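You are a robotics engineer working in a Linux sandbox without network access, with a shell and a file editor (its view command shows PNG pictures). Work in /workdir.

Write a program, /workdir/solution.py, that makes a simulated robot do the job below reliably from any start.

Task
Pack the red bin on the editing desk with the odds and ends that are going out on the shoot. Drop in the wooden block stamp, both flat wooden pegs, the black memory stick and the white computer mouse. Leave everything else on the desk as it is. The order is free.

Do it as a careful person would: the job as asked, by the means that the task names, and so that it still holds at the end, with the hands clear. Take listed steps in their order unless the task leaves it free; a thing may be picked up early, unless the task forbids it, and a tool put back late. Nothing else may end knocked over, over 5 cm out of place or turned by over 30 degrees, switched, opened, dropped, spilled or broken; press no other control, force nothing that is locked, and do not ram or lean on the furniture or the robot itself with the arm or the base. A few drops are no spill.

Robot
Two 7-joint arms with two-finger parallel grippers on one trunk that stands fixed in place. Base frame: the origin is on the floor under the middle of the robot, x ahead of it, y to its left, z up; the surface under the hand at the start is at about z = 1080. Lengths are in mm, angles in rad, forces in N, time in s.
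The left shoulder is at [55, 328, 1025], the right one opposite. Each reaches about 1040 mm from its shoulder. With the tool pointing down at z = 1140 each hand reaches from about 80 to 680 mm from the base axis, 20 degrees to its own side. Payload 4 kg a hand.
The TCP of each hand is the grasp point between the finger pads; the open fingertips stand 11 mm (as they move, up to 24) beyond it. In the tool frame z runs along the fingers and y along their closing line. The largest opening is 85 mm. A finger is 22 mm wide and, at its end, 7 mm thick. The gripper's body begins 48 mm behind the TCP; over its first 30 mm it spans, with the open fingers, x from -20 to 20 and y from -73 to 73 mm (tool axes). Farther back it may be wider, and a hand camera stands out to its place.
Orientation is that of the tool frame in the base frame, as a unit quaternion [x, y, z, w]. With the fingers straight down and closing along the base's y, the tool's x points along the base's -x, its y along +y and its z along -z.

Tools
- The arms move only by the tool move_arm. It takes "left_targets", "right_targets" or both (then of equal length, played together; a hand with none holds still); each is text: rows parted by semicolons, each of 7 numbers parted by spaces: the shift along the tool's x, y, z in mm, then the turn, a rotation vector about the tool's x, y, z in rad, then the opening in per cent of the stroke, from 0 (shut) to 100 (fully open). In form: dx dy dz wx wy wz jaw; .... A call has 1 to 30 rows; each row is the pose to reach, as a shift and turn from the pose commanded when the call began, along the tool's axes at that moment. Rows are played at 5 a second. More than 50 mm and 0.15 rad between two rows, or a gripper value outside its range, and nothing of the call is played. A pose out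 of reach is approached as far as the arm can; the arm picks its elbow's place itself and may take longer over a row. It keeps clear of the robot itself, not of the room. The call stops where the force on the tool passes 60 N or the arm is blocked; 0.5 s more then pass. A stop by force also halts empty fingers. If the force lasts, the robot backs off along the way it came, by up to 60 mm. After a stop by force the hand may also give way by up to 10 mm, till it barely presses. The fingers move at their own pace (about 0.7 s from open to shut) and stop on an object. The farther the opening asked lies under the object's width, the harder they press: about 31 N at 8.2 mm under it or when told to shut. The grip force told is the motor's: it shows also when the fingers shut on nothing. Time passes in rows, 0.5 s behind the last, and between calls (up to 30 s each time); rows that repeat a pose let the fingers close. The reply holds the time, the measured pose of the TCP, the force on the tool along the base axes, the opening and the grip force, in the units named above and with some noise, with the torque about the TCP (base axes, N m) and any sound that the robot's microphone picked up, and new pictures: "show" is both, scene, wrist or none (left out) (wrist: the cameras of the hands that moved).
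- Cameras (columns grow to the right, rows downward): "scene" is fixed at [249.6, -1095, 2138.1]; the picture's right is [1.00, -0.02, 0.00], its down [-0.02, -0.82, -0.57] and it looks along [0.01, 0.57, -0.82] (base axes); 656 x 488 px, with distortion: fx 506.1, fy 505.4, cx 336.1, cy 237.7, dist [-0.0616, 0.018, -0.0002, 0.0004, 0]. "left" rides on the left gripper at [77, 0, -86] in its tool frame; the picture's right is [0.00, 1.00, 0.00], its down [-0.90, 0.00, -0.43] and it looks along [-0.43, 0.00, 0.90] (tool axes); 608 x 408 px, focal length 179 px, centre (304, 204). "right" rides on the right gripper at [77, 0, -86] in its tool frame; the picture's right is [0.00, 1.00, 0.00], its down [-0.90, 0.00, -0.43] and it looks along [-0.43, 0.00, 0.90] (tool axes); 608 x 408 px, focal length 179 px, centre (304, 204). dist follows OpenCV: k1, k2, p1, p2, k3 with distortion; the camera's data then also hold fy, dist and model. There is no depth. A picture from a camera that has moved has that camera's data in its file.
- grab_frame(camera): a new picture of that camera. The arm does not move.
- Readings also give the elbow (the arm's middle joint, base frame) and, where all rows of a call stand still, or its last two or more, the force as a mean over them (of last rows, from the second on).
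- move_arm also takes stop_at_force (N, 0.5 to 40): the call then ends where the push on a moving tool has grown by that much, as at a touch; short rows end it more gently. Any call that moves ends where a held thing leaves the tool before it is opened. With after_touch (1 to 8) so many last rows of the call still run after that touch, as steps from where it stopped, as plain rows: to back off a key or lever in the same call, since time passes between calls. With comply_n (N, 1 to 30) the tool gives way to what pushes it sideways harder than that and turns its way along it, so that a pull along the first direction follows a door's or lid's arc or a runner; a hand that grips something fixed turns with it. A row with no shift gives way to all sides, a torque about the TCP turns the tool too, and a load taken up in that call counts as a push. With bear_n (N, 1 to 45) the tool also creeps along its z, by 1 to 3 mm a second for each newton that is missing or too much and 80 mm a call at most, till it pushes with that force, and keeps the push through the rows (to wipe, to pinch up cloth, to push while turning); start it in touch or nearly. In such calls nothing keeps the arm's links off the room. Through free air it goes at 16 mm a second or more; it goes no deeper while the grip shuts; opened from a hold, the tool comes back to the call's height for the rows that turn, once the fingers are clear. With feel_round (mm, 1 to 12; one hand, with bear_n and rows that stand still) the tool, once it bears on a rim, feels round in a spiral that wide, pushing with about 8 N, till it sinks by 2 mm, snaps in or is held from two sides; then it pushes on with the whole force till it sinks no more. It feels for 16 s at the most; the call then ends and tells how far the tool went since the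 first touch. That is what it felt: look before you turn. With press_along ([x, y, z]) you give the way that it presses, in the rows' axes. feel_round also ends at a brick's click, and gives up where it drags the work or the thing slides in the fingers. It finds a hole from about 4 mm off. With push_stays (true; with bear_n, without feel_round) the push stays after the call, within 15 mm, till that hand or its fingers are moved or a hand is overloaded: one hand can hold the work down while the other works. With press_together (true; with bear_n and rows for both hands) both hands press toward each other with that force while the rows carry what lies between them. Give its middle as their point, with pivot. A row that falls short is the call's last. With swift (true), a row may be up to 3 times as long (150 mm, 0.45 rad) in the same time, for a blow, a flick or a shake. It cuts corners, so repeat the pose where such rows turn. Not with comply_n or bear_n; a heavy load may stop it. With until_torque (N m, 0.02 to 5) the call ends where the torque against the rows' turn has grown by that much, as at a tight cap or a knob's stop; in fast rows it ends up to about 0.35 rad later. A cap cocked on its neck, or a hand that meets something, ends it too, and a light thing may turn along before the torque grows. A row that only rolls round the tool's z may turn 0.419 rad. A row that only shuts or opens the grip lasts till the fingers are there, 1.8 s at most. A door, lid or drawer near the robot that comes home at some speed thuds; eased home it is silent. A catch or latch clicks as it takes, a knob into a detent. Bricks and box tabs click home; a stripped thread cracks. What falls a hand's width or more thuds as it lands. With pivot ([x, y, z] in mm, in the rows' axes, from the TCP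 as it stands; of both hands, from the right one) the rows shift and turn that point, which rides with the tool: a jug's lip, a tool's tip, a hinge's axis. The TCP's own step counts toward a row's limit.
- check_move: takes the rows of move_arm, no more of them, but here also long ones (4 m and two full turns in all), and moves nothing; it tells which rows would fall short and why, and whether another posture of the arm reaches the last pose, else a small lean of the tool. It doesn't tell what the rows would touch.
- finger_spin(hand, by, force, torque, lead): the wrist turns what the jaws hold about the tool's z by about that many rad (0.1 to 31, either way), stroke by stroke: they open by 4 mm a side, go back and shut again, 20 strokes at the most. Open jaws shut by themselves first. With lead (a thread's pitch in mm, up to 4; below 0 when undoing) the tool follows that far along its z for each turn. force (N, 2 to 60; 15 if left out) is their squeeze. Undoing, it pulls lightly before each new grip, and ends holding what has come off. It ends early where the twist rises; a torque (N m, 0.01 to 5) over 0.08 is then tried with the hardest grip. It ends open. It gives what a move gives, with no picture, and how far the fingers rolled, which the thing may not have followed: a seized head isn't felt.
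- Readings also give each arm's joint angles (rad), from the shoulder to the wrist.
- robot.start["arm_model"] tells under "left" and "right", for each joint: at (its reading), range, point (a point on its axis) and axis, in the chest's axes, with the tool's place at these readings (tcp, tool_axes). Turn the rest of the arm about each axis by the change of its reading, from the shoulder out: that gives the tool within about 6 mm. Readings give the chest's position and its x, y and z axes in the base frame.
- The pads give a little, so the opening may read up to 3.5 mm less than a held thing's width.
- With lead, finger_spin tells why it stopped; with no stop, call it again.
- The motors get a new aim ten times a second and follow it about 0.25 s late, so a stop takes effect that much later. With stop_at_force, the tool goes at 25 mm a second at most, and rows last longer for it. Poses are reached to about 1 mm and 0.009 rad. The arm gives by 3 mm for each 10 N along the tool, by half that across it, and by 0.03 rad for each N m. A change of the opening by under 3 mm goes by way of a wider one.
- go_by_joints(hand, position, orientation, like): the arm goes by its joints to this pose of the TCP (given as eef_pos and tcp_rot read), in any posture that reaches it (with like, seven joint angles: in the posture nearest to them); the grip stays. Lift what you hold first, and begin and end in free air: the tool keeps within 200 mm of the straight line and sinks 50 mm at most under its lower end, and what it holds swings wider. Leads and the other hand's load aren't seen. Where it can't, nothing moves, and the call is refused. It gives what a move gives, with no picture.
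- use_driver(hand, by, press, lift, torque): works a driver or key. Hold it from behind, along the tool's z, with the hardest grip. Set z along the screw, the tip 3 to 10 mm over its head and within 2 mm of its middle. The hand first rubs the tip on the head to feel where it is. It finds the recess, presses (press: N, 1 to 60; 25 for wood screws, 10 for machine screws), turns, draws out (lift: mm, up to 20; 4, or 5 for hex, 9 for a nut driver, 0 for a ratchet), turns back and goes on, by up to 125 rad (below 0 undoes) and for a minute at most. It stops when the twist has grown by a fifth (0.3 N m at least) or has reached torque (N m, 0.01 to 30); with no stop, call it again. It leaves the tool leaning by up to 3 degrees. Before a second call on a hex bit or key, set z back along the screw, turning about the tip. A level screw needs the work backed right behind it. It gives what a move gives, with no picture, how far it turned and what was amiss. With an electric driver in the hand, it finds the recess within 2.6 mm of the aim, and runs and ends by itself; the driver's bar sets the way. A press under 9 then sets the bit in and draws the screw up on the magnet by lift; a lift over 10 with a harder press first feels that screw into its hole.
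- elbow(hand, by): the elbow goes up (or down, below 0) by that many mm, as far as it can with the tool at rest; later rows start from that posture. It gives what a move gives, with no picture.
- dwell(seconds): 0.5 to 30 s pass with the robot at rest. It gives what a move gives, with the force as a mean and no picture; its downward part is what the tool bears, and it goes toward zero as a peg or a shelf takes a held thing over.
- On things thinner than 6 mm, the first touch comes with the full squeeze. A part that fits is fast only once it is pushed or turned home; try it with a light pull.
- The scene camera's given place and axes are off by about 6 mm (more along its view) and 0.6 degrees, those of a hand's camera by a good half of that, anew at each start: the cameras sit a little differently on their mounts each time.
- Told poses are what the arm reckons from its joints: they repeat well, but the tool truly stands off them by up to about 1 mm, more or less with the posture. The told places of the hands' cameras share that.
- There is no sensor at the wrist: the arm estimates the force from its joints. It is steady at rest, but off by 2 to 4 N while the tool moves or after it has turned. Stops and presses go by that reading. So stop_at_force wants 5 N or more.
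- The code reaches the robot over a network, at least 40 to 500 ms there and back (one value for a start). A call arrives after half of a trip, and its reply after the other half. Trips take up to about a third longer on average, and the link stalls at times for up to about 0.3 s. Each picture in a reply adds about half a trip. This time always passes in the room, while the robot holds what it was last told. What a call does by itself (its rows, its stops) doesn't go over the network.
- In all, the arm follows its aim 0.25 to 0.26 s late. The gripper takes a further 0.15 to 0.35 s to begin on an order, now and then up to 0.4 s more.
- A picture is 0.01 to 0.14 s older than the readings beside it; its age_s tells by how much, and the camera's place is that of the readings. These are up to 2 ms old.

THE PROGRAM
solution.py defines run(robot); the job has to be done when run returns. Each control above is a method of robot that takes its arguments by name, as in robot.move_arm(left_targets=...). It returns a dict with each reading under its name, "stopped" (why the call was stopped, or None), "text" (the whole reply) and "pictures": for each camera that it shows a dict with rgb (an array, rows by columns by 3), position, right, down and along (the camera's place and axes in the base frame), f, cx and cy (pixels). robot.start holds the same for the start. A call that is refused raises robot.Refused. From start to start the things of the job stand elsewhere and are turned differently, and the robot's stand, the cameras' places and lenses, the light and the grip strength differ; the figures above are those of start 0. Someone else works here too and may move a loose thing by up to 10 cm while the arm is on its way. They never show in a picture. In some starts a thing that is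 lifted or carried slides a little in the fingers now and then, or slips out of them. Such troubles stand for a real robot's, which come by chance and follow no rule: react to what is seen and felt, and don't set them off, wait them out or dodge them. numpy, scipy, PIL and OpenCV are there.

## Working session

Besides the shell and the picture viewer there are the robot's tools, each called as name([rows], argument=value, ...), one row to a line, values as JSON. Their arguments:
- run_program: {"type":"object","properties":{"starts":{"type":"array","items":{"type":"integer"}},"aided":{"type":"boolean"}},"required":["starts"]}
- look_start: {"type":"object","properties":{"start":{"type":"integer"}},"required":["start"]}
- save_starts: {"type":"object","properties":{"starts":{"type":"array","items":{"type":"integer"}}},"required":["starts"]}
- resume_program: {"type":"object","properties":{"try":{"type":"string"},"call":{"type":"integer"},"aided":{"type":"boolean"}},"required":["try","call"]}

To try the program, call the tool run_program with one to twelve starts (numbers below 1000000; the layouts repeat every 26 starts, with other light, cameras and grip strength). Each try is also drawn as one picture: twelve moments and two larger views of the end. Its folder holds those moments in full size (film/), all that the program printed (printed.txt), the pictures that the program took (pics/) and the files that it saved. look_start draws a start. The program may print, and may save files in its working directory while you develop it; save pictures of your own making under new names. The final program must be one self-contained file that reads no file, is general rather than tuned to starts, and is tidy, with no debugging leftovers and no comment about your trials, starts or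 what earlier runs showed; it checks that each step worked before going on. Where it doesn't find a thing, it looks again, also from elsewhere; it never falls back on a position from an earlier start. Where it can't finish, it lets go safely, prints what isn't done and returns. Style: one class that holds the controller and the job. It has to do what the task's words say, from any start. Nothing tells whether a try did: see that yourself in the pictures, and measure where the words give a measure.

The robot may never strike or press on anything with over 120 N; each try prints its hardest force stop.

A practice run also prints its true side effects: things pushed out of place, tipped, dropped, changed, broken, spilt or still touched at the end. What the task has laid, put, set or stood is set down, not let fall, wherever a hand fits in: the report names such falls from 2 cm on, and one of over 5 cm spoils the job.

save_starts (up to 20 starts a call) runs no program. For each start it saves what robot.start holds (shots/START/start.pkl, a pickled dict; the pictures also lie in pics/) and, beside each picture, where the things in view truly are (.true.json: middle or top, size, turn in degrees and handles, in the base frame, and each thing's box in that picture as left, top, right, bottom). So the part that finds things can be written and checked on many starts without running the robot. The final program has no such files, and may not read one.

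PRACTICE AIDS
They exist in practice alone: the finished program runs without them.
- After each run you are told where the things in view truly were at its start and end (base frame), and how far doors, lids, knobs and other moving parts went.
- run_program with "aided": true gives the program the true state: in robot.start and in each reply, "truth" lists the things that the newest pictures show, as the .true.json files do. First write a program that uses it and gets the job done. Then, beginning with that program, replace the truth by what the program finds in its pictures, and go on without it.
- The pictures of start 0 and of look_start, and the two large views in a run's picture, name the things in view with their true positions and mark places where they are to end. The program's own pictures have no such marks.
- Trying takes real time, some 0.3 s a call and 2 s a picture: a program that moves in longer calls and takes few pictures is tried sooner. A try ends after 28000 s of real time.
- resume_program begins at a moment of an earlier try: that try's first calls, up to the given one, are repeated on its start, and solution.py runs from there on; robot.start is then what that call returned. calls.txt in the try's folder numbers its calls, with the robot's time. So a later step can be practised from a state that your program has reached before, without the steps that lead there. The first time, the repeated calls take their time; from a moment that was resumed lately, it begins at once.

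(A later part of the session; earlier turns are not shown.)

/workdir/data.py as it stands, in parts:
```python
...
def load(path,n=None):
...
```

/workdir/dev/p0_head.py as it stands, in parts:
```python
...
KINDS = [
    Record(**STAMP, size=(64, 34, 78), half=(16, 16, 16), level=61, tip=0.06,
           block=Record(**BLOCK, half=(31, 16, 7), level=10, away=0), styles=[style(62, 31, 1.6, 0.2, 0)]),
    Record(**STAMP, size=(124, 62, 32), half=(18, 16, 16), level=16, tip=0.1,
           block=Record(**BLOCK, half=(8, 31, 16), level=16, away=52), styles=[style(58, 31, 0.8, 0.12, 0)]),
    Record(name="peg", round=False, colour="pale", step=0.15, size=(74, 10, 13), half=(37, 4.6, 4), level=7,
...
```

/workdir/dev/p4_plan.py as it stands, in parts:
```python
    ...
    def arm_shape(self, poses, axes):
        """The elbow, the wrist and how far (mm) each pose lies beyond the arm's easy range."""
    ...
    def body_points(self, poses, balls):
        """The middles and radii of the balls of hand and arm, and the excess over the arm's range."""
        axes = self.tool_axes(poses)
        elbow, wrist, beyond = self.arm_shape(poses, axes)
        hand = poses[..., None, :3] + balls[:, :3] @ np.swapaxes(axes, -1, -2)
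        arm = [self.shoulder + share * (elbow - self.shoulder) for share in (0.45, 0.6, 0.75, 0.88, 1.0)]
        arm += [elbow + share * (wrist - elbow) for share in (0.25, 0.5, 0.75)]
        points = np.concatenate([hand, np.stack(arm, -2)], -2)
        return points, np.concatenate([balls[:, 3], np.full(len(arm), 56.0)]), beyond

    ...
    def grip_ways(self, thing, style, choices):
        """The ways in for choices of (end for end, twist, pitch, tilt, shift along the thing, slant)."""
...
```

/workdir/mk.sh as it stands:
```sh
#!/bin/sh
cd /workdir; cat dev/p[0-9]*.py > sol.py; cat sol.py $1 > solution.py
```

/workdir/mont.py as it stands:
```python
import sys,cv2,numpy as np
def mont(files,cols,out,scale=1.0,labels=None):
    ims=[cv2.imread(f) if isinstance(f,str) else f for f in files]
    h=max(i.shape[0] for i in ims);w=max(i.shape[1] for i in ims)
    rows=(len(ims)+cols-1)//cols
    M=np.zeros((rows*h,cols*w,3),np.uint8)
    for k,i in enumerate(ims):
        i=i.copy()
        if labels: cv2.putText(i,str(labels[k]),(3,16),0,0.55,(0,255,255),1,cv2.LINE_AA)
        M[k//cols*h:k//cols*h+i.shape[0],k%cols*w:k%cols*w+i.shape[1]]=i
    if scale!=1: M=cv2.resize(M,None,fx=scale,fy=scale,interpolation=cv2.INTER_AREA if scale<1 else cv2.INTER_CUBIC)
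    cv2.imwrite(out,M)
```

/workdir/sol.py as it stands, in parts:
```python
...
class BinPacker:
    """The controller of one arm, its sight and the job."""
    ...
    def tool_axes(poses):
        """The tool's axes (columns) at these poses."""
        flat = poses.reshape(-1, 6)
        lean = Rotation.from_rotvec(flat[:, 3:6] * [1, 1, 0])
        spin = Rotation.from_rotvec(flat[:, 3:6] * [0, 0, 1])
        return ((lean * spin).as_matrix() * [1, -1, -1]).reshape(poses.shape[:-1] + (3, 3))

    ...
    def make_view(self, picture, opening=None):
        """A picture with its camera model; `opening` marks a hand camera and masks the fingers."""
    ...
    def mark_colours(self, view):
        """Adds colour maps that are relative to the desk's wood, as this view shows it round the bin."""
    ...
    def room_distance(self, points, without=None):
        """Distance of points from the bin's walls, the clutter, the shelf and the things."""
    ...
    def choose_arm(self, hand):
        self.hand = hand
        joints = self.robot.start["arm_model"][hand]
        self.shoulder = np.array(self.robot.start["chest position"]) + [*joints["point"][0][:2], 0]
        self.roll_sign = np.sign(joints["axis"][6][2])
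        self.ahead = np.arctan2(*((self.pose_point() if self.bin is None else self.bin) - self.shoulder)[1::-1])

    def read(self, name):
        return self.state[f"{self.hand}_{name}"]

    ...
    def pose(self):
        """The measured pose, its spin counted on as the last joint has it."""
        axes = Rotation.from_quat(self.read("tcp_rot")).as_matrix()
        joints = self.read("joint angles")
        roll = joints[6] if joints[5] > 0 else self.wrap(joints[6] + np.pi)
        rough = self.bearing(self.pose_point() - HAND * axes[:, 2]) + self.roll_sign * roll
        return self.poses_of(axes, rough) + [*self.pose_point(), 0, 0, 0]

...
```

run_program(starts=[13,21,11,24,39,9], aided=true)

```text
start 13: the program ran to its end; ended at 233 s after 95 calls; force stops 0; side effects: none; picture: runs/010_start13/film.png
truly, at the start (base frame, mm): archive stamp middle [160.0, 711.0, 1119.0], turned -68.0 degrees; outgoing bin middle [437.0, 406.0, 1150.0], turned 138.0 degrees; wooden peg middle [222.0, 495.0, 1083.0], turned 38.0 degrees; wooden peg middle [547.0, 106.0, 1083.0], turned -39.0 degrees; memory stick middle [280.0, 774.0, 1084.0], turned 94.0 degrees; computer mouse middle [708.0, 147.0, 1096.0], turned -30.0 degrees; wooden peg jaw middle [542.0, 110.0, 1090.0], turned to -0.0 degrees (shut 0.0, open 10.0); mouse mat middle [772.0, 133.0, 1081.0], turned -53.0 degrees; desk top middle [734.0, 455.0, 1057.0], slid to -0.0 (shut -140.0, open 60.0); memory stick middle [804.0, 452.0, 1084.0], turned -35.0 degrees; memory stick middle [870.0, 411.0, 1084.0], turned -55.0 degrees; charging lead small plug middle [972.0, 214.0, 1083.0], turned -111.0 degrees; chair left armrest middle [465.0, -35.0, 889.0], turned to -0.0 degrees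 (shut -18.0, open 18.0); mobile phone middle [904.0, -34.0, 1084.0], turned -49.0 degrees; charging lead wide plug middle [913.0, 407.0, 1084.0], turned 168.0 degrees; charging lead middle [980.0, 327.0, 1082.0]
truly, at the end (base frame, mm): archive stamp middle [435.0, 318.0, 1123.0], turned -131.0 degrees; outgoing bin middle [437.0, 406.0, 1150.0], turned 138.0 degrees; wooden peg middle [400.0, 428.0, 1087.0], turned -54.0 degrees; wooden peg middle [547.0, 106.0, 1083.0], turned -39.0 degrees; memory stick middle [439.0, 499.0, 1088.0], turned -10.0 degrees; computer mouse middle [524.0, 411.0, 1097.0], turned 4.0 degrees; wooden peg jaw middle [396.0, 434.0, 1093.0], turned to -0.0 degrees (shut 0.0, open 10.0); wooden peg jaw middle [542.0, 110.0, 1090.0], turned to -0.0 degrees (shut 0.0, open 10.0); cue sheet page middle [650.0, 699.0, 1272.0], its own corners [[516.0, 677.0, 1254.0], [642.0, 563.0, 1257.0], [785.0, 722.0, 1275.0], [658.0, 835.0, 1275.0]], 100% lying open; desk top middle [734.0, 455.0, 1057.0], slid to -0.2 (shut -140.0, open 60.0); chair left armrest middle [465.0, -35.0, 889.0], turned to -0.0 degrees (shut -18.0, open 18.0); memory stick middle [804.0, 452.0, 1084.0], turned -35.0 degrees; travel mug lid middle [422.0, 816.0, 1262.0], turned -45.0 degrees; chair right armrest middle [772.0, -526.0, 889.0], turned to -0.0 degrees (shut -18.0, open 18.0); phone stand middle [788.0, 578.0, 1140.0], turned -65.0 degrees; travel mug middle [422.0, 816.0, 1165.0], turned -45.0 degrees
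truly, parts that move: wooden peg jaw turns from 0 (shut) to 10 (open) degrees: -0 at the start, -0 to -0 on the way, -0 at the end; desk top slides from -140 (shut) to 60 (open) mm: -0 at the start, -0.2 to -0 on the way, -0.2 at the end; chair left armrest turns from -18 (shut) to 18 (open) degrees: -0 at the start, -0 to -0 on the way, -0 at the end; wooden peg jaw turns from 0 (shut) to 10 (open) degrees: -0 at the start, -0 to -0 on the way, -0 at the end; wooden peg jaw turns from 0 (shut) to 10 (open) degrees: -0 at the start, -0 to -0 on the way, -0 at the end; chair right armrest turns from -18 (shut) to 18 (open) degrees: -0 at the start, -0 to -0 on the way, -0 at the end; chair seat turns from 0 (shut) to 360 (open) degrees: 0 at the start, 0 to 0 on the way, 0 at the end; edit monitor power key slides from 0 (shut) to 2 (open) mm: -0 at the start, -0 to -0 on the way, -0 at the end
220 hover peg@[232. 442.]/127 0.52 -> 
All is packed.
failures {'stamp': 0, 'peg': 0, 'stick': 0, 'mouse': 0} pics 21

start 21: the program ran to its end; ended at 245 s after 100 calls; force stops 0; side effects: none; picture: runs/010_start21/film.png
truly, at the start (base frame, mm): archive stamp middle [677.0, -416.0, 1119.0], turned 89.0 degrees; outgoing bin middle [343.0, -610.0, 1150.0], turned 134.0 degrees; wooden peg middle [83.0, -696.0, 1083.0], turned -118.0 degrees; memory stick middle [880.0, -396.0, 1084.0], turned 46.0 degrees; computer mouse middle [147.0, -778.0, 1096.0], turned -120.0 degrees; mouse mat middle [133.0, -843.0, 1081.0], turned -143.0 degrees; wooden peg jaw middle [87.0, -690.0, 1090.0], turned to -0.0 degrees (shut 0.0, open 10.0); desk top middle [455.0, -804.0, 1057.0], slid to -0.0 (shut -140.0, open 60.0); memory stick middle [411.0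, -940.0, 1084.0], turned -145.0 degrees; memory stick middle [452.0, -874.0, 1084.0], turned -125.0 degrees; charging lead small plug middle [214.0, -1043.0, 1083.0], turned 159.0 degrees; charging lead wide plug middle [407.0, -984.0, 1084.0], turned 78.0 degrees; charging lead middle [327.0, -1051.0, 1082.0]; mixer channel seven pan knob middle [486.0, 433.0, 810.0], turned to -0.0 degrees (shut -135.0, open 135.0); mixer channel six pan knob middle [467.0, 452.0, 810.0], turned to -0.0 degrees (shut -135.0, open 135.0); mixer channel five pan knob middle [448.0, 472.0, 810.0], turned to -0.0 degrees (shut -135.0, open 135.0)
truly, at the end (base frame, mm): archive stamp middle [377.0, -723.0, 1123.0], turned 42.0 degrees; outgoing bin middle [343.0, -610.0, 1150.0], turned 134.0 degrees; wooden peg middle [336.0, -516.0, 1087.0], turned -85.0 degrees; memory stick middle [288.0, -674.0, 1088.0], turned -21.0 degrees; computer mouse middle [424.0, -601.0, 1097.0], turned -103.0 degrees; wooden peg jaw middle [336.0, -509.0, 1093.0], turned to -0.0 degrees (shut 0.0, open 10.0); wooden peg jaw middle [241.0, -604.0, 1093.0], turned to -0.0 degrees (shut 0.0, open 10.0); desk top middle [455.0, -804.0, 1057.0], slid to -0.3 (shut -140.0, open 60.0); memory stick middle [452.0, -874.0, 1084.0], turned -125.0 degrees; mixer channel seven pan knob middle [486.0, 433.0, 810.0], turned to -0.0 degrees (shut -135.0, open 135.0); mixer channel six pan knob middle [467.0, 452.0, 810.0], turned to -0.0 degrees (shut -135.0, open 135.0); mixer channel five pan knob middle [448.0, 472.0, 810.0], turned to -0.0 degrees (shut -135.0, open 135.0); mixer channel eight fader middle [448.0, 356.0, 782.0], slid to 30.0 (shut 0.0, open 60.0); mixer channel nine pan knob middle [525.0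, 394.0, 810.0], turned to -0.0 degrees (shut -135.0, open 135.0); mixer channel seven fader middle [409.0, 355.0, 773.0], slid to -0.0 (shut 0.0, open 60.0); mixer channel seven bass knob middle [510.0, 456.0, 820.0], turned to -0.0 degrees (shut -135.0, open 135.0)
truly, parts that move: wooden peg jaw turns from 0 (shut) to 10 (open) degrees: -0 at the start, -0 to -0 on the way, -0 at the end; desk top slides from -140 (shut) to 60 (open) mm: -0 at the start, -0.3 to -0 on the way, -0.3 at the end; mixer channel seven pan knob turns from -135 (shut) to 135 (open) degrees: -0 at the start, -0 to -0 on the way, -0 at the end; mixer channel six pan knob turns from -135 (shut) to 135 (open) degrees: -0 at the start, -0 to -0 on the way, -0 at the end; mixer channel five pan knob turns from -135 (shut) to 135 (open) degrees: -0 at the start, -0 to -0 on the way, -0 at the end; mixer channel eight fader slides from 0 (shut) to 60 (open) mm: 30 at the start, 30 to 30 on the way, 30 at the end; mixer channel nine pan knob turns from -135 (shut) to 135 (open) degrees: -0 at the start, -0 to -0 on the way, -0 at the end; mixer channel seven bass knob turns from -135 (shut) to 135 (open) degrees: -0 at the start, -0 to -0 on the way, -0 at the end
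All is packed.
failures {'stamp': 0, 'peg': 0, 'stick': 0, 'mouse': 0} pics 21

start 11: the program ran to its end; ended at 264 s after 101 calls; force stops 0; side effects: none; picture: runs/010_start11/film.png
truly, at the start (base frame, mm): archive stamp middle [333.0, 565.0, 1119.0], turned 95.0 degrees; outgoing bin middle [468.0, 368.0, 1150.0], turned 138.0 degrees; wooden peg middle [341.0, 653.0, 1083.0], turned 143.0 degrees; wooden peg middle [605.0, 221.0, 1083.0], turned 17.0 degrees; memory stick middle [107.0, 660.0, 1084.0], turned -66.0 degrees; computer mouse middle [743.0, 111.0, 1096.0], turned -30.0 degrees; earbud middle [247.0, 772.0, 1085.0], turned 23.0 degrees; keyboard page up key middle [37.0, 753.0, 1091.0], slid to -0.0 (shut 0.0, open 2.0); wooden peg jaw middle [346.0, 649.0, 1090.0], turned to -0.0 degrees (shut 0.0, open 10.0); keyboard right key middle [-21.0, 695.0, 1091.0], slid to -0.0 (shut 0.0, open 2.0); keyboard up key middle [-21.0, 724.0, 1091.0], slid to -0.0 (shut 0.0, open 2.0); water bottle middle [58.0, 837.0, 1181.0], turned -45.0 degrees; keyboard clear key middle [-7.0, 768.0, 1091.0], slid to -0.0 (shut 0.0, open 2.0); earphone cord middle [231.0, 898.0, 1082.0]; travel mug middle [457.0, 780.0, 1165.0], turned -45.0 degrees; editing keyboard middle [-103.0, 845.0, 1085.0], turned -45.0 degrees
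truly, at the end (base frame, mm): archive stamp middle [479.0, 460.0, 1123.0], turned 78.0 degrees; outgoing bin middle [486.0, 374.0, 1150.0], turned 136.0 degrees; wooden peg middle [478.0, 284.0, 1086.0], turned 17.0 degrees; wooden peg middle [403.0, 387.0, 1086.0], turned 89.0 degrees; memory stick middle [411.0, 317.0, 1088.0], turned 11.0 degrees; computer mouse middle [555.0, 368.0, 1097.0], turned -7.0 degrees; wooden peg jaw middle [403.0, 380.0, 1093.0], turned to -0.0 degrees (shut 0.0, open 10.0); wooden peg jaw middle [471.0, 282.0, 1093.0], turned to -0.0 degrees (shut 0.0, open 10.0); chair left armrest middle [501.0, -70.0, 889.0], turned to -0.0 degrees (shut -18.0, open 18.0); cue sheet page middle [685.0, 663.0, 1272.0], its own corners [[552.0, 642.0, 1254.0], [678.0, 528.0, 1257.0], [820.0, 686.0, 1275.0], [694.0, 800.0, 1275.0]], 100% lying open; desk top middle [769.0, 420.0, 1056.0], slid to -0.5 (shut -140.0, open 60.0); travel mug lid middle [457.0, 780.0, 1262.0], turned -45.0 degrees; memory stick middle [839.0, 417.0, 1084.0], turned -35.0 degrees; phone stand middle [823.0, 542.0, 1140.0], turned -65.0 degrees; travel mug middle [457.0, 780.0, 1165.0], turned -45.0 degrees; chair seat middle [605.0, -349.0, 707.0], turned to 0.0 degrees (shut 0.0, open 360.0)
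truly, parts that move: keyboard page up key slides from 0 (shut) to 2 (open) mm: -0 at the start, -0 to -0 on the way, -0 at the end; wooden peg jaw turns from 0 (shut) to 10 (open) degrees: -0 at the start, -0 to -0 on the way, -0 at the end; keyboard right key slides from 0 (shut) to 2 (open) mm: -0 at the start, -0 to -0 on the way, -0 at the end; keyboard up key slides from 0 (shut) to 2 (open) mm: -0 at the start, -0 to -0 on the way, -0 at the end; keyboard clear key slides from 0 (shut) to 2 (open) mm: -0 at the start, -0 to -0 on the way, -0 at the end; wooden peg jaw turns from 0 (shut) to 10 (open) degrees: -0 at the start, -0 to -0 on the way, -0 at the end; chair left armrest turns from -18 (shut) to 18 (open) degrees: -0 at the start, -0 to -0 on the way, -0 at the end; wooden peg jaw turns from 0 (shut) to 10 (open) degrees: -0 at the start, -0 to -0 on the way, -0 at the end
130 STOP stopped in row 18 (left hand): the arm was blocked; the commanded pose is now the measured one
137 travel [ 716.74  124.39 1191.51   -0.21   -0.4    -0.47] gap 25 False miss [11.24  4.81  6.19  0.02  0.01  0.01] elbow off 15 [0.232, 0.656, -0.122, 0.529, 0.023, 1.524, 0.148]
All is packed.
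failures {'stamp': 0, 'peg': 0, 'stick': 0, 'mouse': 0} pics 21

start 24: the program ran to its end; ended at 250 s after 99 calls; force stops 0; side effects: none; picture: runs/010_start24/film.png
truly, at the start (base frame, mm): archive stamp middle [360.0, 689.0, 1119.0], turned -56.0 degrees; outgoing bin middle [448.0, 397.0, 1150.0], turned 42.0 degrees; wooden peg middle [263.0, 751.0, 1083.0], turned 6.0 degrees; wooden peg middle [668.0, 322.0, 1083.0], turned -174.0 degrees; memory stick middle [152.0, 664.0, 1084.0], turned -69.0 degrees; computer mouse middle [708.0, 147.0, 1096.0], turned -30.0 degrees; wooden peg jaw middle [674.0, 323.0, 1090.0], turned to -0.0 degrees (shut 0.0, open 10.0); desk top middle [734.0, 455.0, 1057.0], slid to -0.0 (shut -140.0, open 60.0); memory stick middle [804.0, 452.0, 1084.0], turned -35.0 degrees; mouse mat middle [772.0, 133.0, 1081.0], turned -53.0 degrees; standing desk up key middle [834.0, -222.0, 1027.0], slid to -0.0 (shut 0.0, open 2.0); memory stick middle [870.0, 411.0, 1084.0], turned -55.0 degrees; phone stand middle [788.0, 578.0, 1140.0], turned -65.0 degrees; chair left armrest middle [465.0, -35.0, 889.0], turned to -0.0 degrees (shut -18.0, open 18.0); chair right armrest middle [772.0, -526.0, 889.0], turned to -0.0 degrees (shut -18.0, open 18.0); cue sheet page middle [650.0, 699.0, 1272.0], its own corners [[516.0, 677.0, 1255.0], [642.0, 563.0, 1258.0], [785.0, 722.0, 1275.0], [658.0, 835.0, 1275.0]], 100% lying open
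truly, at the end (base frame, mm): archive stamp middle [426.0, 472.0, 1123.0], turned -68.0 degrees; outgoing bin middle [448.0, 397.0, 1150.0], turned 41.0 degrees; wooden peg middle [436.0, 305.0, 1087.0], turned 10.0 degrees; wooden peg middle [422.0, 363.0, 1087.0], turned -100.0 degrees; memory stick middle [351.0, 410.0, 1088.0], turned 170.0 degrees; computer mouse middle [540.0, 387.0, 1097.0], turned 0.0 degrees; wooden peg jaw middle [423.0, 370.0, 1093.0], turned to -0.0 degrees (shut 0.0, open 10.0); wooden peg jaw middle [429.0, 304.0, 1093.0], turned to -0.0 degrees (shut 0.0, open 10.0); desk top middle [734.0, 455.0, 1057.0], slid to -0.3 (shut -140.0, open 60.0); cue sheet page middle [650.0, 699.0, 1272.0], its own corners [[516.0, 677.0, 1254.0], [642.0, 563.0, 1257.0], [785.0, 722.0, 1275.0], [658.0, 835.0, 1275.0]], 100% lying open; standing desk up key middle [834.0, -222.0, 1027.0], slid to -0.0 (shut 0.0, open 2.0); chair left armrest middle [465.0, -35.0, 889.0], turned to -0.0 degrees (shut -18.0, open 18.0); memory stick middle [804.0, 452.0, 1084.0], turned -35.0 degrees; chair right armrest middle [772.0, -526.0, 889.0], turned to -0.0 degrees (shut -18.0, open 18.0); phone stand middle [788.0, 578.0, 1140.0], turned -65.0 degrees; travel mug lid middle [422.0, 816.0, 1262.0], turned -45.0 degrees
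truly, parts that move: wooden peg jaw turns from 0 (shut) to 10 (open) degrees: -0 at the start, -0 to -0 on the way, -0 at the end; desk top slides from -140 (shut) to 60 (open) mm: -0 at the start, -0.3 to -0 on the way, -0.3 at the end; standing desk up key slides from 0 (shut) to 2 (open) mm: -0 at the start, -0 to -0 on the way, -0 at the end; chair left armrest turns from -18 (shut) to 18 (open) degrees: -0 at the start, -0 to -0 on the way, -0 at the end; chair right armrest turns from -18 (shut) to 18 (open) degrees: -0 at the start, -0 to -0 on the way, -0 at the end; chair seat turns from 0 (shut) to 360 (open) degrees: 0 at the start, 0 to 0 on the way, 0 at the end; keyboard page up key slides from 0 (shut) to 2 (open) mm: -0 at the start, -0 to -0 on the way, -0 at the end; keyboard page down key slides from 0 (shut) to 2 (open) mm: -0 at the start, -0 to -0 on the way, -0 at the end
All is packed.
failures {'stamp': 0, 'peg': 0, 'stick': 0, 'mouse': 0} pics 21

start 39: the program ran to its end; ended at 302 s after 120 calls; force stops 0; side effects: none; picture: runs/010_start39/film.png
truly, at the start (base frame, mm): archive stamp middle [160.0, 711.0, 1119.0], turned -68.0 degrees; outgoing bin middle [437.0, 406.0, 1150.0], turned 138.0 degrees; wooden peg middle [547.0, 106.0, 1083.0], turned -39.0 degrees; memory stick middle [280.0, 774.0, 1084.0], turned 94.0 degrees; computer mouse middle [708.0, 147.0, 1096.0], turned -30.0 degrees; wooden peg jaw middle [542.0, 110.0, 1090.0], turned to -0.0 degrees (shut 0.0, open 10.0); mouse mat middle [772.0, 133.0, 1081.0], turned -53.0 degrees; desk top middle [734.0, 455.0, 1057.0], slid to -0.0 (shut -140.0, open 60.0); memory stick middle [804.0, 452.0, 1084.0], turned -35.0 degrees; memory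 stick middle [870.0, 411.0, 1084.0], turned -55.0 degrees; chair left armrest middle [465.0, -35.0, 889.0], turned to -0.0 degrees (shut -18.0, open 18.0); mobile phone middle [904.0, -34.0, 1084.0], turned -49.0 degrees; charging lead wide plug middle [913.0, 407.0, 1084.0], turned 168.0 degrees; charging lead middle [980.0, 327.0, 1082.0]; chair right armrest middle [772.0, -526.0, 889.0], turned to -0.0 degrees (shut -18.0, open 18.0); phone stand middle [788.0, 578.0, 1140.0], turned -65.0 degrees
truly, at the end (base frame, mm): archive stamp middle [351.0, 393.0, 1123.0], turned -135.0 degrees; outgoing bin middle [441.0, 407.0, 1150.0], turned 138.0 degrees; wooden peg middle [431.0, 317.0, 1087.0], turned 10.0 degrees; memory stick middle [430.0, 490.0, 1088.0], turned -19.0 degrees; computer mouse middle [532.0, 410.0, 1097.0], turned 1.0 degrees; wooden peg jaw middle [424.0, 316.0, 1093.0], turned to -0.0 degrees (shut 0.0, open 10.0); wooden peg jaw middle [439.0, 539.0, 1093.0], turned to -0.0 degrees (shut 0.0, open 10.0); cue sheet page middle [650.0, 699.0, 1272.0], its own corners [[516.0, 677.0, 1254.0], [642.0, 563.0, 1257.0], [785.0, 722.0, 1275.0], [658.0, 835.0, 1275.0]], 100% lying open; desk top middle [734.0, 455.0, 1056.0], slid to -0.3 (shut -140.0, open 60.0); chair left armrest middle [465.0, -35.0, 889.0], turned to -0.0 degrees (shut -18.0, open 18.0); memory stick middle [804.0, 452.0, 1084.0], turned -35.0 degrees; travel mug lid middle [422.0, 816.0, 1262.0], turned -45.0 degrees; chair right armrest middle [772.0, -526.0, 889.0], turned to -0.0 degrees (shut -18.0, open 18.0); phone stand middle [788.0, 578.0, 1140.0], turned -65.0 degrees; travel mug middle [422.0, 816.0, 1165.0], turned -45.0 degrees; chair seat middle [569.0, -313.0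, 707.0], turned to 0.0 degrees (shut 0.0, open 360.0)
truly, parts that move: wooden peg jaw turns from 0 (shut) to 10 (open) degrees: -0 at the start, -0 to -0 on the way, -0 at the end; desk top slides from -140 (shut) to 60 (open) mm: -0 at the start, -0.3 to -0 on the way, -0.3 at the end; chair left armrest turns from -18 (shut) to 18 (open) degrees: -0 at the start, -0 to -0 on the way, -0 at the end; chair right armrest turns from -18 (shut) to 18 (open) degrees: -0 at the start, -0 to -0 on the way, -0 at the end; wooden peg jaw turns from 0 (shut) to 10 (open) degrees: -0 at the start, -0 to -0 on the way, -0 at the end; wooden peg jaw turns from 0 (shut) to 10 (open) degrees: -0 at the start, -0 to -0 on the way, -0 at the end; chair seat turns from 0 (shut) to 360 (open) degrees: 0 at the start, 0 to 0 on the way, 0 at the end; edit monitor power key slides from 0 (shut) to 2 (open) mm: -0 at the start, -0 to -0 on the way, -0 at the end
55 hover stamp@[160. 709.]/115 0.75 -> 
59 hover stampL@[151. 729.]/95 0.67 -> 
69 hover stamp@[160. 707.]/110 0.80 -> 
254 hover peg@[219. 493.]/37 0.52 -> 
All is packed.
failures {'stamp': 0, 'peg': 1, 'stick': 0, 'mouse': 0} pics 28

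start 9: the program ran to its end; ended at 248 s after 101 calls; force stops 0; side effects: none; picture: runs/010_start9/film.png
truly, at the start (base frame, mm): archive stamp middle [734.0, -385.0, 1119.0], turned -64.0 degrees; outgoing bin middle [426.0, -486.0, 1150.0], turned 123.0 degrees; wooden peg middle [692.0, -136.0, 1083.0], turned 115.0 degrees; wooden peg middle [325.0, -746.0, 1083.0], turned -134.0 degrees; memory stick middle [581.0, -231.0, 1084.0], turned -88.0 degrees; computer mouse middle [147.0, -778.0, 1096.0], turned -120.0 degrees; wooden peg jaw middle [329.0, -741.0, 1090.0], turned to -0.0 degrees (shut 0.0, open 10.0); desk top middle [455.0, -804.0, 1057.0], slid to -0.0 (shut -140.0, open 60.0); travel mug middle [816.0, -492.0, 1165.0], turned -135.0 degrees; mixer channel seven pan knob middle [486.0, 433.0, 810.0], turned to -0.0 degrees (shut -135.0, open 135.0); mixer channel six pan knob middle [467.0, 452.0, 810.0], turned to -0.0 degrees (shut -135.0, open 135.0); mixer channel eight pan knob middle [506.0, 413.0, 810.0], turned to -0.0 degrees (shut -135.0, open 135.0); mixer channel five pan knob middle [448.0, 472.0, 810.0], turned to -0.0 degrees (shut -135.0, open 135.0); mixer channel eight fader middle [448.0, 356.0, 782.0], slid to 30.0 (shut 0.0, open 60.0); cue sheet page middle [699.0, -720.0, 1272.0], its own corners [[677.0, -587.0, 1255.0], [563.0, -713.0, 1258.0], [722.0, -855.0, 1275.0], [835.0, -729.0, 1275.0]], 100% lying open; mixer channel nine pan knob middle [525.0, 394.0, 810.0], turned to -0.0 degrees (shut -135.0, open 135.0)
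truly, at the end (base frame, mm): archive stamp middle [498.0, -406.0, 1123.0], turned -41.0 degrees; outgoing bin middle [442.0, -497.0, 1150.0], turned 125.0 degrees; wooden peg middle [396.0, -624.0, 1087.0], turned -100.0 degrees; wooden peg middle [524.0, -493.0, 1087.0], turned -108.0 degrees; memory stick middle [441.0, -574.0, 1088.0], turned -179.0 degrees; computer mouse middle [360.0, -473.0, 1097.0], turned -25.0 degrees; wooden peg jaw middle [526.0, -486.0, 1093.0], turned to -0.0 degrees (shut 0.0, open 10.0); wooden peg jaw middle [397.0, -618.0, 1093.0], turned to -0.0 degrees (shut 0.0, open 10.0); mixer channel seven pan knob middle [486.0, 433.0, 810.0], turned to -0.0 degrees (shut -135.0, open 135.0); mixer channel six pan knob middle [467.0, 452.0, 810.0], turned to -0.0 degrees (shut -135.0, open 135.0); mixer channel eight pan knob middle [506.0, 413.0, 810.0], turned to -0.0 degrees (shut -135.0, open 135.0); mixer channel five pan knob middle [448.0, 472.0, 810.0], turned to -0.0 degrees (shut -135.0, open 135.0); mixer channel eight fader middle [448.0, 356.0, 782.0], slid to 30.0 (shut 0.0, open 60.0); mixer channel nine pan knob middle [525.0, 394.0, 810.0], turned to -0.0 degrees (shut -135.0, open 135.0); mixer channel seven fader middle [409.0, 355.0, 773.0], slid to -0.0 (shut 0.0, open 60.0); mixer channel seven bass knob middle [510.0, 456.0, 820.0], turned to -0.0 degrees (shut -135.0, open 135.0)
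truly, parts that move: wooden peg jaw turns from 0 (shut) to 10 (open) degrees: -0 at the start, -0 to -0 on the way, -0 at the end; desk top slides from -140 (shut) to 60 (open) mm: -0 at the start, -0.3 to -0 on the way, -0.3 at the end; mixer channel seven pan knob turns from -135 (shut) to 135 (open) degrees: -0 at the start, -0 to -0 on the way, -0 at the end; mixer channel six pan knob turns from -135 (shut) to 135 (open) degrees: -0 at the start, -0 to -0 on the way, -0 at the end; mixer channel eight pan knob turns from -135 (shut) to 135 (open) degrees: -0 at the start, -0 to -0 on the way, -0 at the end; mixer channel five pan knob turns from -135 (shut) to 135 (open) degrees: -0 at the start, -0 to -0 on the way, -0 at the end; mixer channel eight fader slides from 0 (shut) to 60 (open) mm: 30 at the start, 30 to 30 on the way, 30 at the end; mixer channel nine pan knob turns from -135 (shut) to 135 (open) degrees: -0 at the start, -0 to -0 on the way, -0 at the end
All is packed.
failures {'stamp': 0, 'peg': 0, 'stick': 0, 'mouse': 0} pics 21
```

```bash
cd /workdir
echo 13; grep "grip\|hover" runs/010_start13/trace.txt | cut -c1-260 | sed -n '1p;8,20p'; echo 11; sed -n '/^1[0-3][0-9] /p' runs/010_start11/trace.txt | cut -c1-220; echo 39;  grep -v "^pic" runs/010_start39/trace.txt | awk '$1>205' | cut -c1-230 | grep -v travel
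cat > lg.py <<'E'
import pickle,types,numpy as np,cv2,sol
from sol import *
from mont import mont
np.set_printoptions(suppress=True,linewidth=180,precision=2)
def L(path):
    D=pickle.load(open('runs/'+path+'/log.pkl','rb'));P=BinPacker(types.SimpleNamespace(start=D['start']))
    P.bin=D['log'][-1]['bin'];P.choose_arm('left' if P.bin[1]>0 else 'right');P.desk_axes,P.desk_origin=D['desk'];P.mount_error=D['log'][-1]['mount'];P.D=D
    return P
def V(P,i):
    l=P.D['log'][i];p=dict(l['picture']);p['rgb']=cv2.imdecode(p['rgb'],1);P.load=l['load'];P.state=l['state']
    v=P.make_view(p,None if l['camera']=='scene' else l['state'][P.hand+'_opening']);P.mark_colours(v);v.truth=l['truth'] or [];P.load=P.load[:0];return v
def bgr(v): return np.clip(v.rgb[...,::-1],0,255).astype(np.uint8).copy()
def binlog(path):
    D=pickle.load(open('runs/'+path+'/log.pkl','rb'));last=None
    for i,l in enumerate(D['log']):
        b=[(t['centre'][:2],t['yaw']) for t in l['truth'] or [] if t['name']=='outgoing bin']
        if b and b!=last: print(path,i,l['state']['clock'],b);last=b
E
python3 -c "
from lg import *
for s in (11,9,39): binlog(f'010_start{s}')"
```

```text
13
52 grip stamp@[159. 708.]/115 0.68 o62 [ 0.28 -0.68 -0.01  0.    0.    0.51] gap 50 cost 0.0 | stamp@[159. 708.]/115 0.68 peg@[222. 494.]/37 0.86 peg@[547. 103.]/145 0.61 stick@[281. 768.]/94 0.91 mouse@[708. 146.]/150 0.98
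178 hover peg@[222. 494.]/37 0.86 -> peg@[224. 496.]/38 0.92
210 grip peg@[232. 442.]/127 0.60 o40 [ 0.44  0.15 -0.39  0.    4.01  0.77] gap 18 cost 1.4 | stamp@[432. 317.]/51 0.68 peg@[232. 442.]/127 0.60 stick@[432. 499.]/171 0.91 mouse@[523. 413.]/9 0.98 peg@[401. 427.]/126 0.86
220 hover peg@[232. 442.]/127 0.52 -> 
11
104 touch (np.float64(-0.3404842634890435),)
105 shut (9.9,)
105 setting (array([-69.43, -56.39,  -2.15,  -0.  ,   0.04,   0.15]), array([21.]))
116 travel [ 465.57  278.14 1199.95   -0.      0.04    0.32] gap 27 True miss [0.07 0.56 0.35 0.   0.   0.01] elbow off 5 [0.127, 0.279, 0.017, 1.035, -0.014, 1.864, -0.447]
123 set (np.float64(0.14599552154095363), 9.9, True)
130 lies peg@[465. 278.]/18 0.95 : peg@[473. 453.]/92 0.57
130 grip mouse@[744. 110.]/150 0.98 o85 [ 0.83  0.05  0.45 -0.   -0.95  0.7 ] gap 24 cost 0.7 | stamp@[460. 455.]/81 0.89 peg@[607. 220.]/17 0.97 stick@[107. 668.]/113 0.90 mouse@[744. 110.]/150 0.98 peg@[465. 278.]/18 0
130 STOP stopped in row 18 (left hand): the arm was blocked; the commanded pose is now the measured one
137 travel [ 716.74  124.39 1191.51   -0.21   -0.4    -0.47] gap 25 False miss [11.24  4.81  6.19  0.02  0.01  0.01] elbow off 15 [0.232, 0.656, -0.122, 0.529, 0.023, 1.524, 0.148]
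137 grip mouse@[744. 110.]/150 0.98 o85 [ 0.85  0.04  0.45  0.02 -0.24  0.77] gap 25 cost 0.7 | stamp@[460. 455.]/81 0.89 peg@[607. 220.]/17 0.97 stick@[107. 668.]/113 0.90 mouse@[744. 110.]/150 0.98 peg@[465. 278.]/18 0
39
207 touch (np.float64(2.6831069021415237),)
209 shut (59.7,)
209 setting (array([ 66.19, -66.81,   0.55,   0.01,   0.  ,   0.18]), array([21.]))
224 set (np.float64(-2.982314842179221), 59.7, True)
230 lies mouse@[531. 410.]/4 0.92 : 
230 grip peg@[222. 493.]/38 0.52 o40 [ 0.25 -0.31  0.22 -0.05  0.37  0.45] gap 19 cost 1.2 | stamp@[344. 390.]/44 0.52 peg@[428. 316.]/11 0.78 peg@[222. 493.]/38 0.52 stick@[419. 491.]/161 0.88 mouse@[531. 410.]/4 0.92
236 hover peg@[222. 493.]/38 0.52 -> peg@[219. 493.]/37 0.94
245 touch (np.float64(-0.6410723815029833),)
246 shut (0.0,)
251 grip peg@[219. 493.]/37 0.52 o40 [ 0.11 -0.25  0.21 -0.04 -0.65  0.11] gap 18 cost 1.0 | stamp@[344. 390.]/44 0.52 peg@[428. 316.]/11 0.78 stick@[419. 491.]/161 0.88 mouse@[531. 410.]/4 0.92 peg@[219. 493.]/37 0.52
254 hover peg@[219. 493.]/37 0.52 -> 
254 grip peg@[273. 503.]/37 0.97 o40 [ 0.13 -0.4   0.61 -0.14  1.02  0.94] gap 10 cost 7.2 | stamp@[344. 390.]/44 0.52 peg@[428. 316.]/11 0.78 peg@[273. 503.]/37 0.97 stick@[419. 491.]/161 0.88 mouse@[531. 410.]/4 0.92
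258 hover peg@[273. 503.]/37 0.97 -> peg@[274. 504.]/37 0.96
268 touch (np.float64(-0.5580378752207471),)
269 shut (10.0,)
269 setting (array([104.05,  92.61,   1.58,   0.2 ,   0.03,   0.84]), array([16.]))
286 set (np.float64(-1.489803947982864), 10.0, True)
294 lies peg@[437. 544.]/105 0.97 : 
010_start11 0 12.3 [([468.0, 368.0], 138.0)]
010_start11 14 140.6 [([475.0, 370.0], 137.0)]
010_start11 15 174.2 [([486.0, 374.0], 136.0)]
010_start9 0 11.7 [([426.0, -486.0], 123.0)]
010_start9 18 204.9 [([437.0, -493.0], 124.0)]
010_start9 19 240.7 [([442.0, -497.0], 125.0)]
010_start39 0 13.0 [([437.0, 406.0], 138.0)]
010_start39 21 197.3 [([441.0, 407.0], 138.0)]
```

```bash
cd /workdir && cat > t_arm.py <<'E'
from lg import *
def chain(P,q):
    m=P.robot.start['arm_model'][P.hand];pts=np.array(m['point'],float);ax=np.array(m['axis'],float);d=np.array(q)-m['at']
    for j in range(7):
        R=Rotation.from_rotvec(ax[j]*d[j]);pts[j+1:]=R.apply(pts[j+1:]-pts[j])+pts[j] if j<6 else pts[j+1:];ax[j+1:]=R.apply(ax[j+1:]) if j<6 else ax[j+1:]
    return pts+P.robot.start['chest position'],ax
if __name__=='__main__':
  for s,ids in((11,(13,14,15)),(9,(17,18,19)),(39,(19,20,21))):
    P=L(f'010_start{s}');P.clutter=None;print(s,P.shoulder,P.bin)
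    for i in ids:
        l=P.D['log'][i];P.state=l['state'];pts,ax=chain(P,P.read('joint angles'));e=np.array(P.read('elbow'))
        seg=np.linspace(P.shoulder,e,40);d=P.room_distance(seg)
        print(' ',i,P.pose(),'elbow',e,'axis gap',d.min().round(),'at',d.argmin()/39,'joint2',P.read('joint angles')[:3])
  print(pts,ax)
E
python3 t_arm.py; grep "grip" runs/010_start9/trace.txt | cut -c1-120;  grep "grip" runs/010_start11/trace.txt | cut -c1-120
```

```text
11 [  59.7  330.1 1024.7] [469.36 367.7    0.84]
  13 [ 464.9   278.   1200.1    -0.01    0.04    0.32] elbow [ 174.9  321.  1429.1] axis gap 143.0 at 0.5641025641025641 joint2 [0.126, 0.278, 0.016]
  14 [ 713.1   125.2  1197.6    -0.2    -0.41   -0.48] elbow [ 313.2  278.  1356.8] axis gap 70.0 at 0.6666666666666666 joint2 [0.225, 0.663, -0.131]
  15 [ 539.2   366.3  1202.1     0.01   -0.48   -0.08] elbow [  86.1  338.  1445. ] axis gap 190.0 at 0.48717948717948717 joint2 [-0.099, 0.063, 0.002]
9 [  60.2 -330.  1025. ] [ 425.28 -487.32    0.57]
  17 [ 476.7  -401.5  1237.4     0.15   -0.37    0.35] elbow [  79.1 -339.8 1444.9] axis gap 186.0 at 0.48717948717948717 joint2 [-0.227, 0.047, 0.152]
  18 [ 682.7  -161.1  1196.4     0.61   -0.17    1.38] elbow [ 339.  -348.1 1339.9] axis gap 68.0 at 0.717948717948718 joint2 [-0.045, 0.728, -0.112]
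  19 [ 401.4  -612.8  1203.7    -0.59    0.19   -1.73] elbow [ 169.  -315.  1430.9] axis gap 159.0 at 0.5384615384615384 joint2 [0.194, 0.255, 0.663]
39 [  60.   330.  1024.8] [437.12 405.01   0.84]
  19 [ 278.3   766.1  1192.8    -0.     -0.      1.63] elbow [ 176.2  489.1 1397.2] axis gap 107.0 at 0.5897435897435898 joint2 [-0.911, 0.478, 0.447]
  20 [ 423.7   486.8  1199.6     0.05    0.06   -0.32] elbow [ 154.  372. 1433.] axis gap 127.0 at 0.5641025641025641 joint2 [-0.37, 0.248, -0.017]
  21 [ 683.4   157.7  1191.     -0.16   -0.3    -0.49] elbow [ 314.  285. 1358.] axis gap 72.0 at 0.6666666666666666 joint2 [0.195, 0.66, -0.115]
[[  60.    330.    896.4 ]
 [  61.03  335.29 1024.8 ]
 [ 188.83  316.49 1190.97]
 [ 313.65  285.44 1357.58]
 [ 497.03  231.   1440.55]
 [ 591.06  206.2  1482.48]
 [ 641.12  180.1  1324.78]] [[ 0.    0.   -1.  ]
 [ 0.19  0.98  0.  ]
 [ 0.6  -0.12  0.79]
 [ 0.28  0.96 -0.07]
 [ 0.89 -0.23  0.4 ]
 [ 0.28  0.96 -0.07]
 [ 0.3  -0.16 -0.94]]
35 grip mouse@[ 145. -779.]/65 0.96 o85 [ 0.64 -0.01 -0.01  0.    0.12  0.57] gap 31 cost 0.0 | stamp@[ 734. -386.]/115 
87 grip peg@[ 323. -746.]/47 0.97 o40 [ 0.67 -0.07 -0.   -0.   -0.71  0.61] gap 22 cost 0.2 | stamp@[ 734. -386.]/115 0.
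125 grip stick@[ 582. -226.]/93 0.88 o46 [ 0.08 -0.09  0.19 -0.01  0.49  0.35] gap 26 cost 0.3 | stamp@[ 734. -386.]/115
167 grip stamp@[ 734. -386.]/115 0.79 o62 [0.62 1.1  0.39 0.   0.   0.73] gap 26 cost 0.5 | stamp@[ 734. -386.]/115 0.79
200 grip peg@[ 691. -137.]/112 0.95 o56 [ 0.26 -0.59  0.64 -0.05  0.57  0.36] gap 22 cost 4.3 | peg@[ 510. -485.]/71 0.9
40 grip stamp@[334. 565.]/95 0.89 o62 [ 0.89 -1.43  0.04 -0.    0.    0.63] gap 22 cost 0.0 | stamp@[334. 565.]/95 0.89 
84 grip peg@[341. 653.]/142 0.95 o40 [ 0.36 -0.02  0.   -0.   -0.46  0.36] gap 25 cost 0.2 | peg@[341. 653.]/142 0.95 pe
130 grip mouse@[744. 110.]/150 0.98 o85 [ 0.83  0.05  0.45 -0.   -0.95  0.7 ] gap 24 cost 0.7 | stamp@[460. 455.]/81 0.8
137 grip mouse@[744. 110.]/150 0.98 o85 [ 0.85  0.04  0.45  0.02 -0.24  0.77] gap 25 cost 0.7 | stamp@[460. 455.]/81 0.8
174 grip stick@[107. 668.]/113 0.90 o46 [ 0.56  0.04 -0.22 -0.   -0.14  0.36] gap 21 cost 0.7 | stamp@[460. 455.]/81 0.8
215 grip peg@[607. 220.]/17 0.97 o56 [0.   0.8  0.76 0.08 7.03 0.37] gap 8 cost 11.2 | stamp@[460. 455.]/81 0.89 peg@[46
```

```bash
cd /workdir && python3 - <<'E'
from lg import *
for s,place,yaw,ki,ch,si in((11,(744,110),150,4,[0.85,0.04,0.45,0.02,-0.24,0.77],0),(9,(691,-137),112,2,[0.26,-0.59,0.64,-0.05,0.57,0.36],1),(39,(708,146),150,4,None,0)):
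    P=L(f'010_start{s}');t=Record(**vars(KINDS[ki]),place=np.array(place,float),yaw=np.radians(yaw))
    if ch is None:
        print([l[:110] for l in P.D['out'] if 'grip mouse' in l]);ch=[.8,0,.33,0,0,.7]
    w=P.grip_ways(t,t.styles[si],np.array([ch]))[:,0];e=P.arm_shape(w,P.tool_axes(w))[0]
    print(s,w[0],[ (x.round(),P.room_distance(np.linspace(P.shoulder,x,40)).min().round()) for x in e])
E
python3 - <<'E'
s=open('/workdir/dev/p4_plan.py').read()
s=s.replace("for share in (0.45, 0.6, 0.75, 0.88, 1.0)]","for share in np.linspace(0.35, 1, 9)]")
s=s.replace("np.full(len(arm), 56.0)]), beyond","np.full(9, 78.0), np.full(3, 60.0)]), beyond")
open('/workdir/dev/p4_plan.py','w').write(s)
E
./mk.sh dev/d2.py; python3 t_grip.py | grep -v "^..[^w]*$" | cut -c1-230
```

```text
11 [ 714.4   123.52 1192.4    -0.19   -0.41   -0.48] [(array([ 311.,  260., 1355.]), np.float64(79.0)), (array([ 319.,  255., 1348.]), np.float64(76.0)), (array([ 316.,  256., 1350.]), np.float64(77.0))]
9 [ 682.38 -161.77 1197.27    0.62   -0.18    1.36] [(array([ 332., -335., 1347.]), np.float64(80.0)), (array([ 322., -326., 1355.]), np.float64(91.0)), (array([ 321., -326., 1355.]), np.float64(91.0))]
['191 grip mouse@[708. 146.]/150 0.92 o85 [ 0.62  0.03  0.35  0.   -0.02  0.9 ] gap 28 cost 0.4 | stamp@[344. 39']
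39 [ 689.81  156.5  1191.07   -0.16   -0.29   -0.52] [(array([ 329.,  269., 1343.]), np.float64(70.0)), (array([ 317.,  269., 1352.]), np.float64(77.0)), (array([ 315.,  270., 1355.]), np.float64(78.0))]
 9 | stamp o62 c0.6 g22  | peg o56 c4.8 g16 tw0.6 p0.5 t0.05 | peg o40 c0.1 g24  | stick o46 c0.3 g26  | mouse o85 c0.0 g31  1.3s
11 | stamp o62 c0.0 g22  | peg o40 c0.4 g21  | peg o56 c11.8 g8 tw0.8 p-0.7 t-0.09 | stick o46 c0.6 g22  | mouse o85 c1.3 g21  1.1s
14 | stamp o62 c0.2 g37  | peg o56 c3.8 g15 tw0.5 p0.2 t-0.01 | stick o46 c1.2 g22  | mouse o85 c0.0 g31  0.9s
16 | stamp o62 c0.5 g21  | peg o40 c0.6 g21  | stick o62 c5.3 g17 tw-0.6 p0.8 t-0.03 | mouse o85 c0.4 g31  0.9s
21 | stamp o62 c0.2 g28  | peg o40 c0.0 g22  | stick o85 c7.1 g21 tw0.1 p0.8 t-0.00 | mouse o85 c0.0 g31  0.8s
24 | stamp o62 c0.2 g21  | peg o40 c0.1 g23  | peg o56 c11.3 g8 tw0.8 p0.7 t0.10 | stick o46 c0.0 g25  | mouse o85 c0.5 g21  1.1s
```

```bash
cd /workdir && python3 - <<'E'
from lg import *
ims=[]
for p in ('010_start13','010_start21','010_start11','010_start24','010_start39','010_start9'):
    P=L(p);v=V(P,-1);im=bgr(v);m=im.copy();m[v.red]=(60,60,60);ims+=[im[40:330,130:480],m[40:330,130:480]]
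P=L('010_start39');print([l[:100] for l in P.D['out'][20:40] if 'travel' not in l])
for i in (10,11,12,13): ims.append(bgr(V(P,i))[40:330,130:480])
mont(ims,4,'v/a.png',0.9)
E
```

```text
['40 grip stamp@[160. 709.]/115 0.75 o62 [ 0.93 -0.72 -0.01  0.    0.    0.49] gap 48 cost 0.0 | stamp', 'pic 10', '55 hover stamp@[160. 709.]/115 0.75 -> ', '55 grip stampL@[151. 729.]/95 0.67 o58 [ 0.72 -0.01  0.   -0.    0.    0.47] gap 27 cost 0.0 | stamp', 'pic 11', '59 hover stampL@[151. 729.]/95 0.67 -> ', 'pic 12', '64 grip stamp@[160. 707.]/110 0.80 o62 [ 0.03 -0.62  0.    0.    0.    0.67] gap 52 cost 0.0 | stamp', 'pic 13', '69 hover stamp@[160. 707.]/110 0.80 -> ', 'pic 14', '74 grip stamp@[160. 711.]/110 0.98 o62 [ 0.05 -0.53 -0.01 -0.    0.    0.53] gap 50 cost 0.0 | stamp', 'pic 15', '80 hover stamp@[160. 711.]/110 0.52 -> stamp@[159. 708.]/105 0.65']
```

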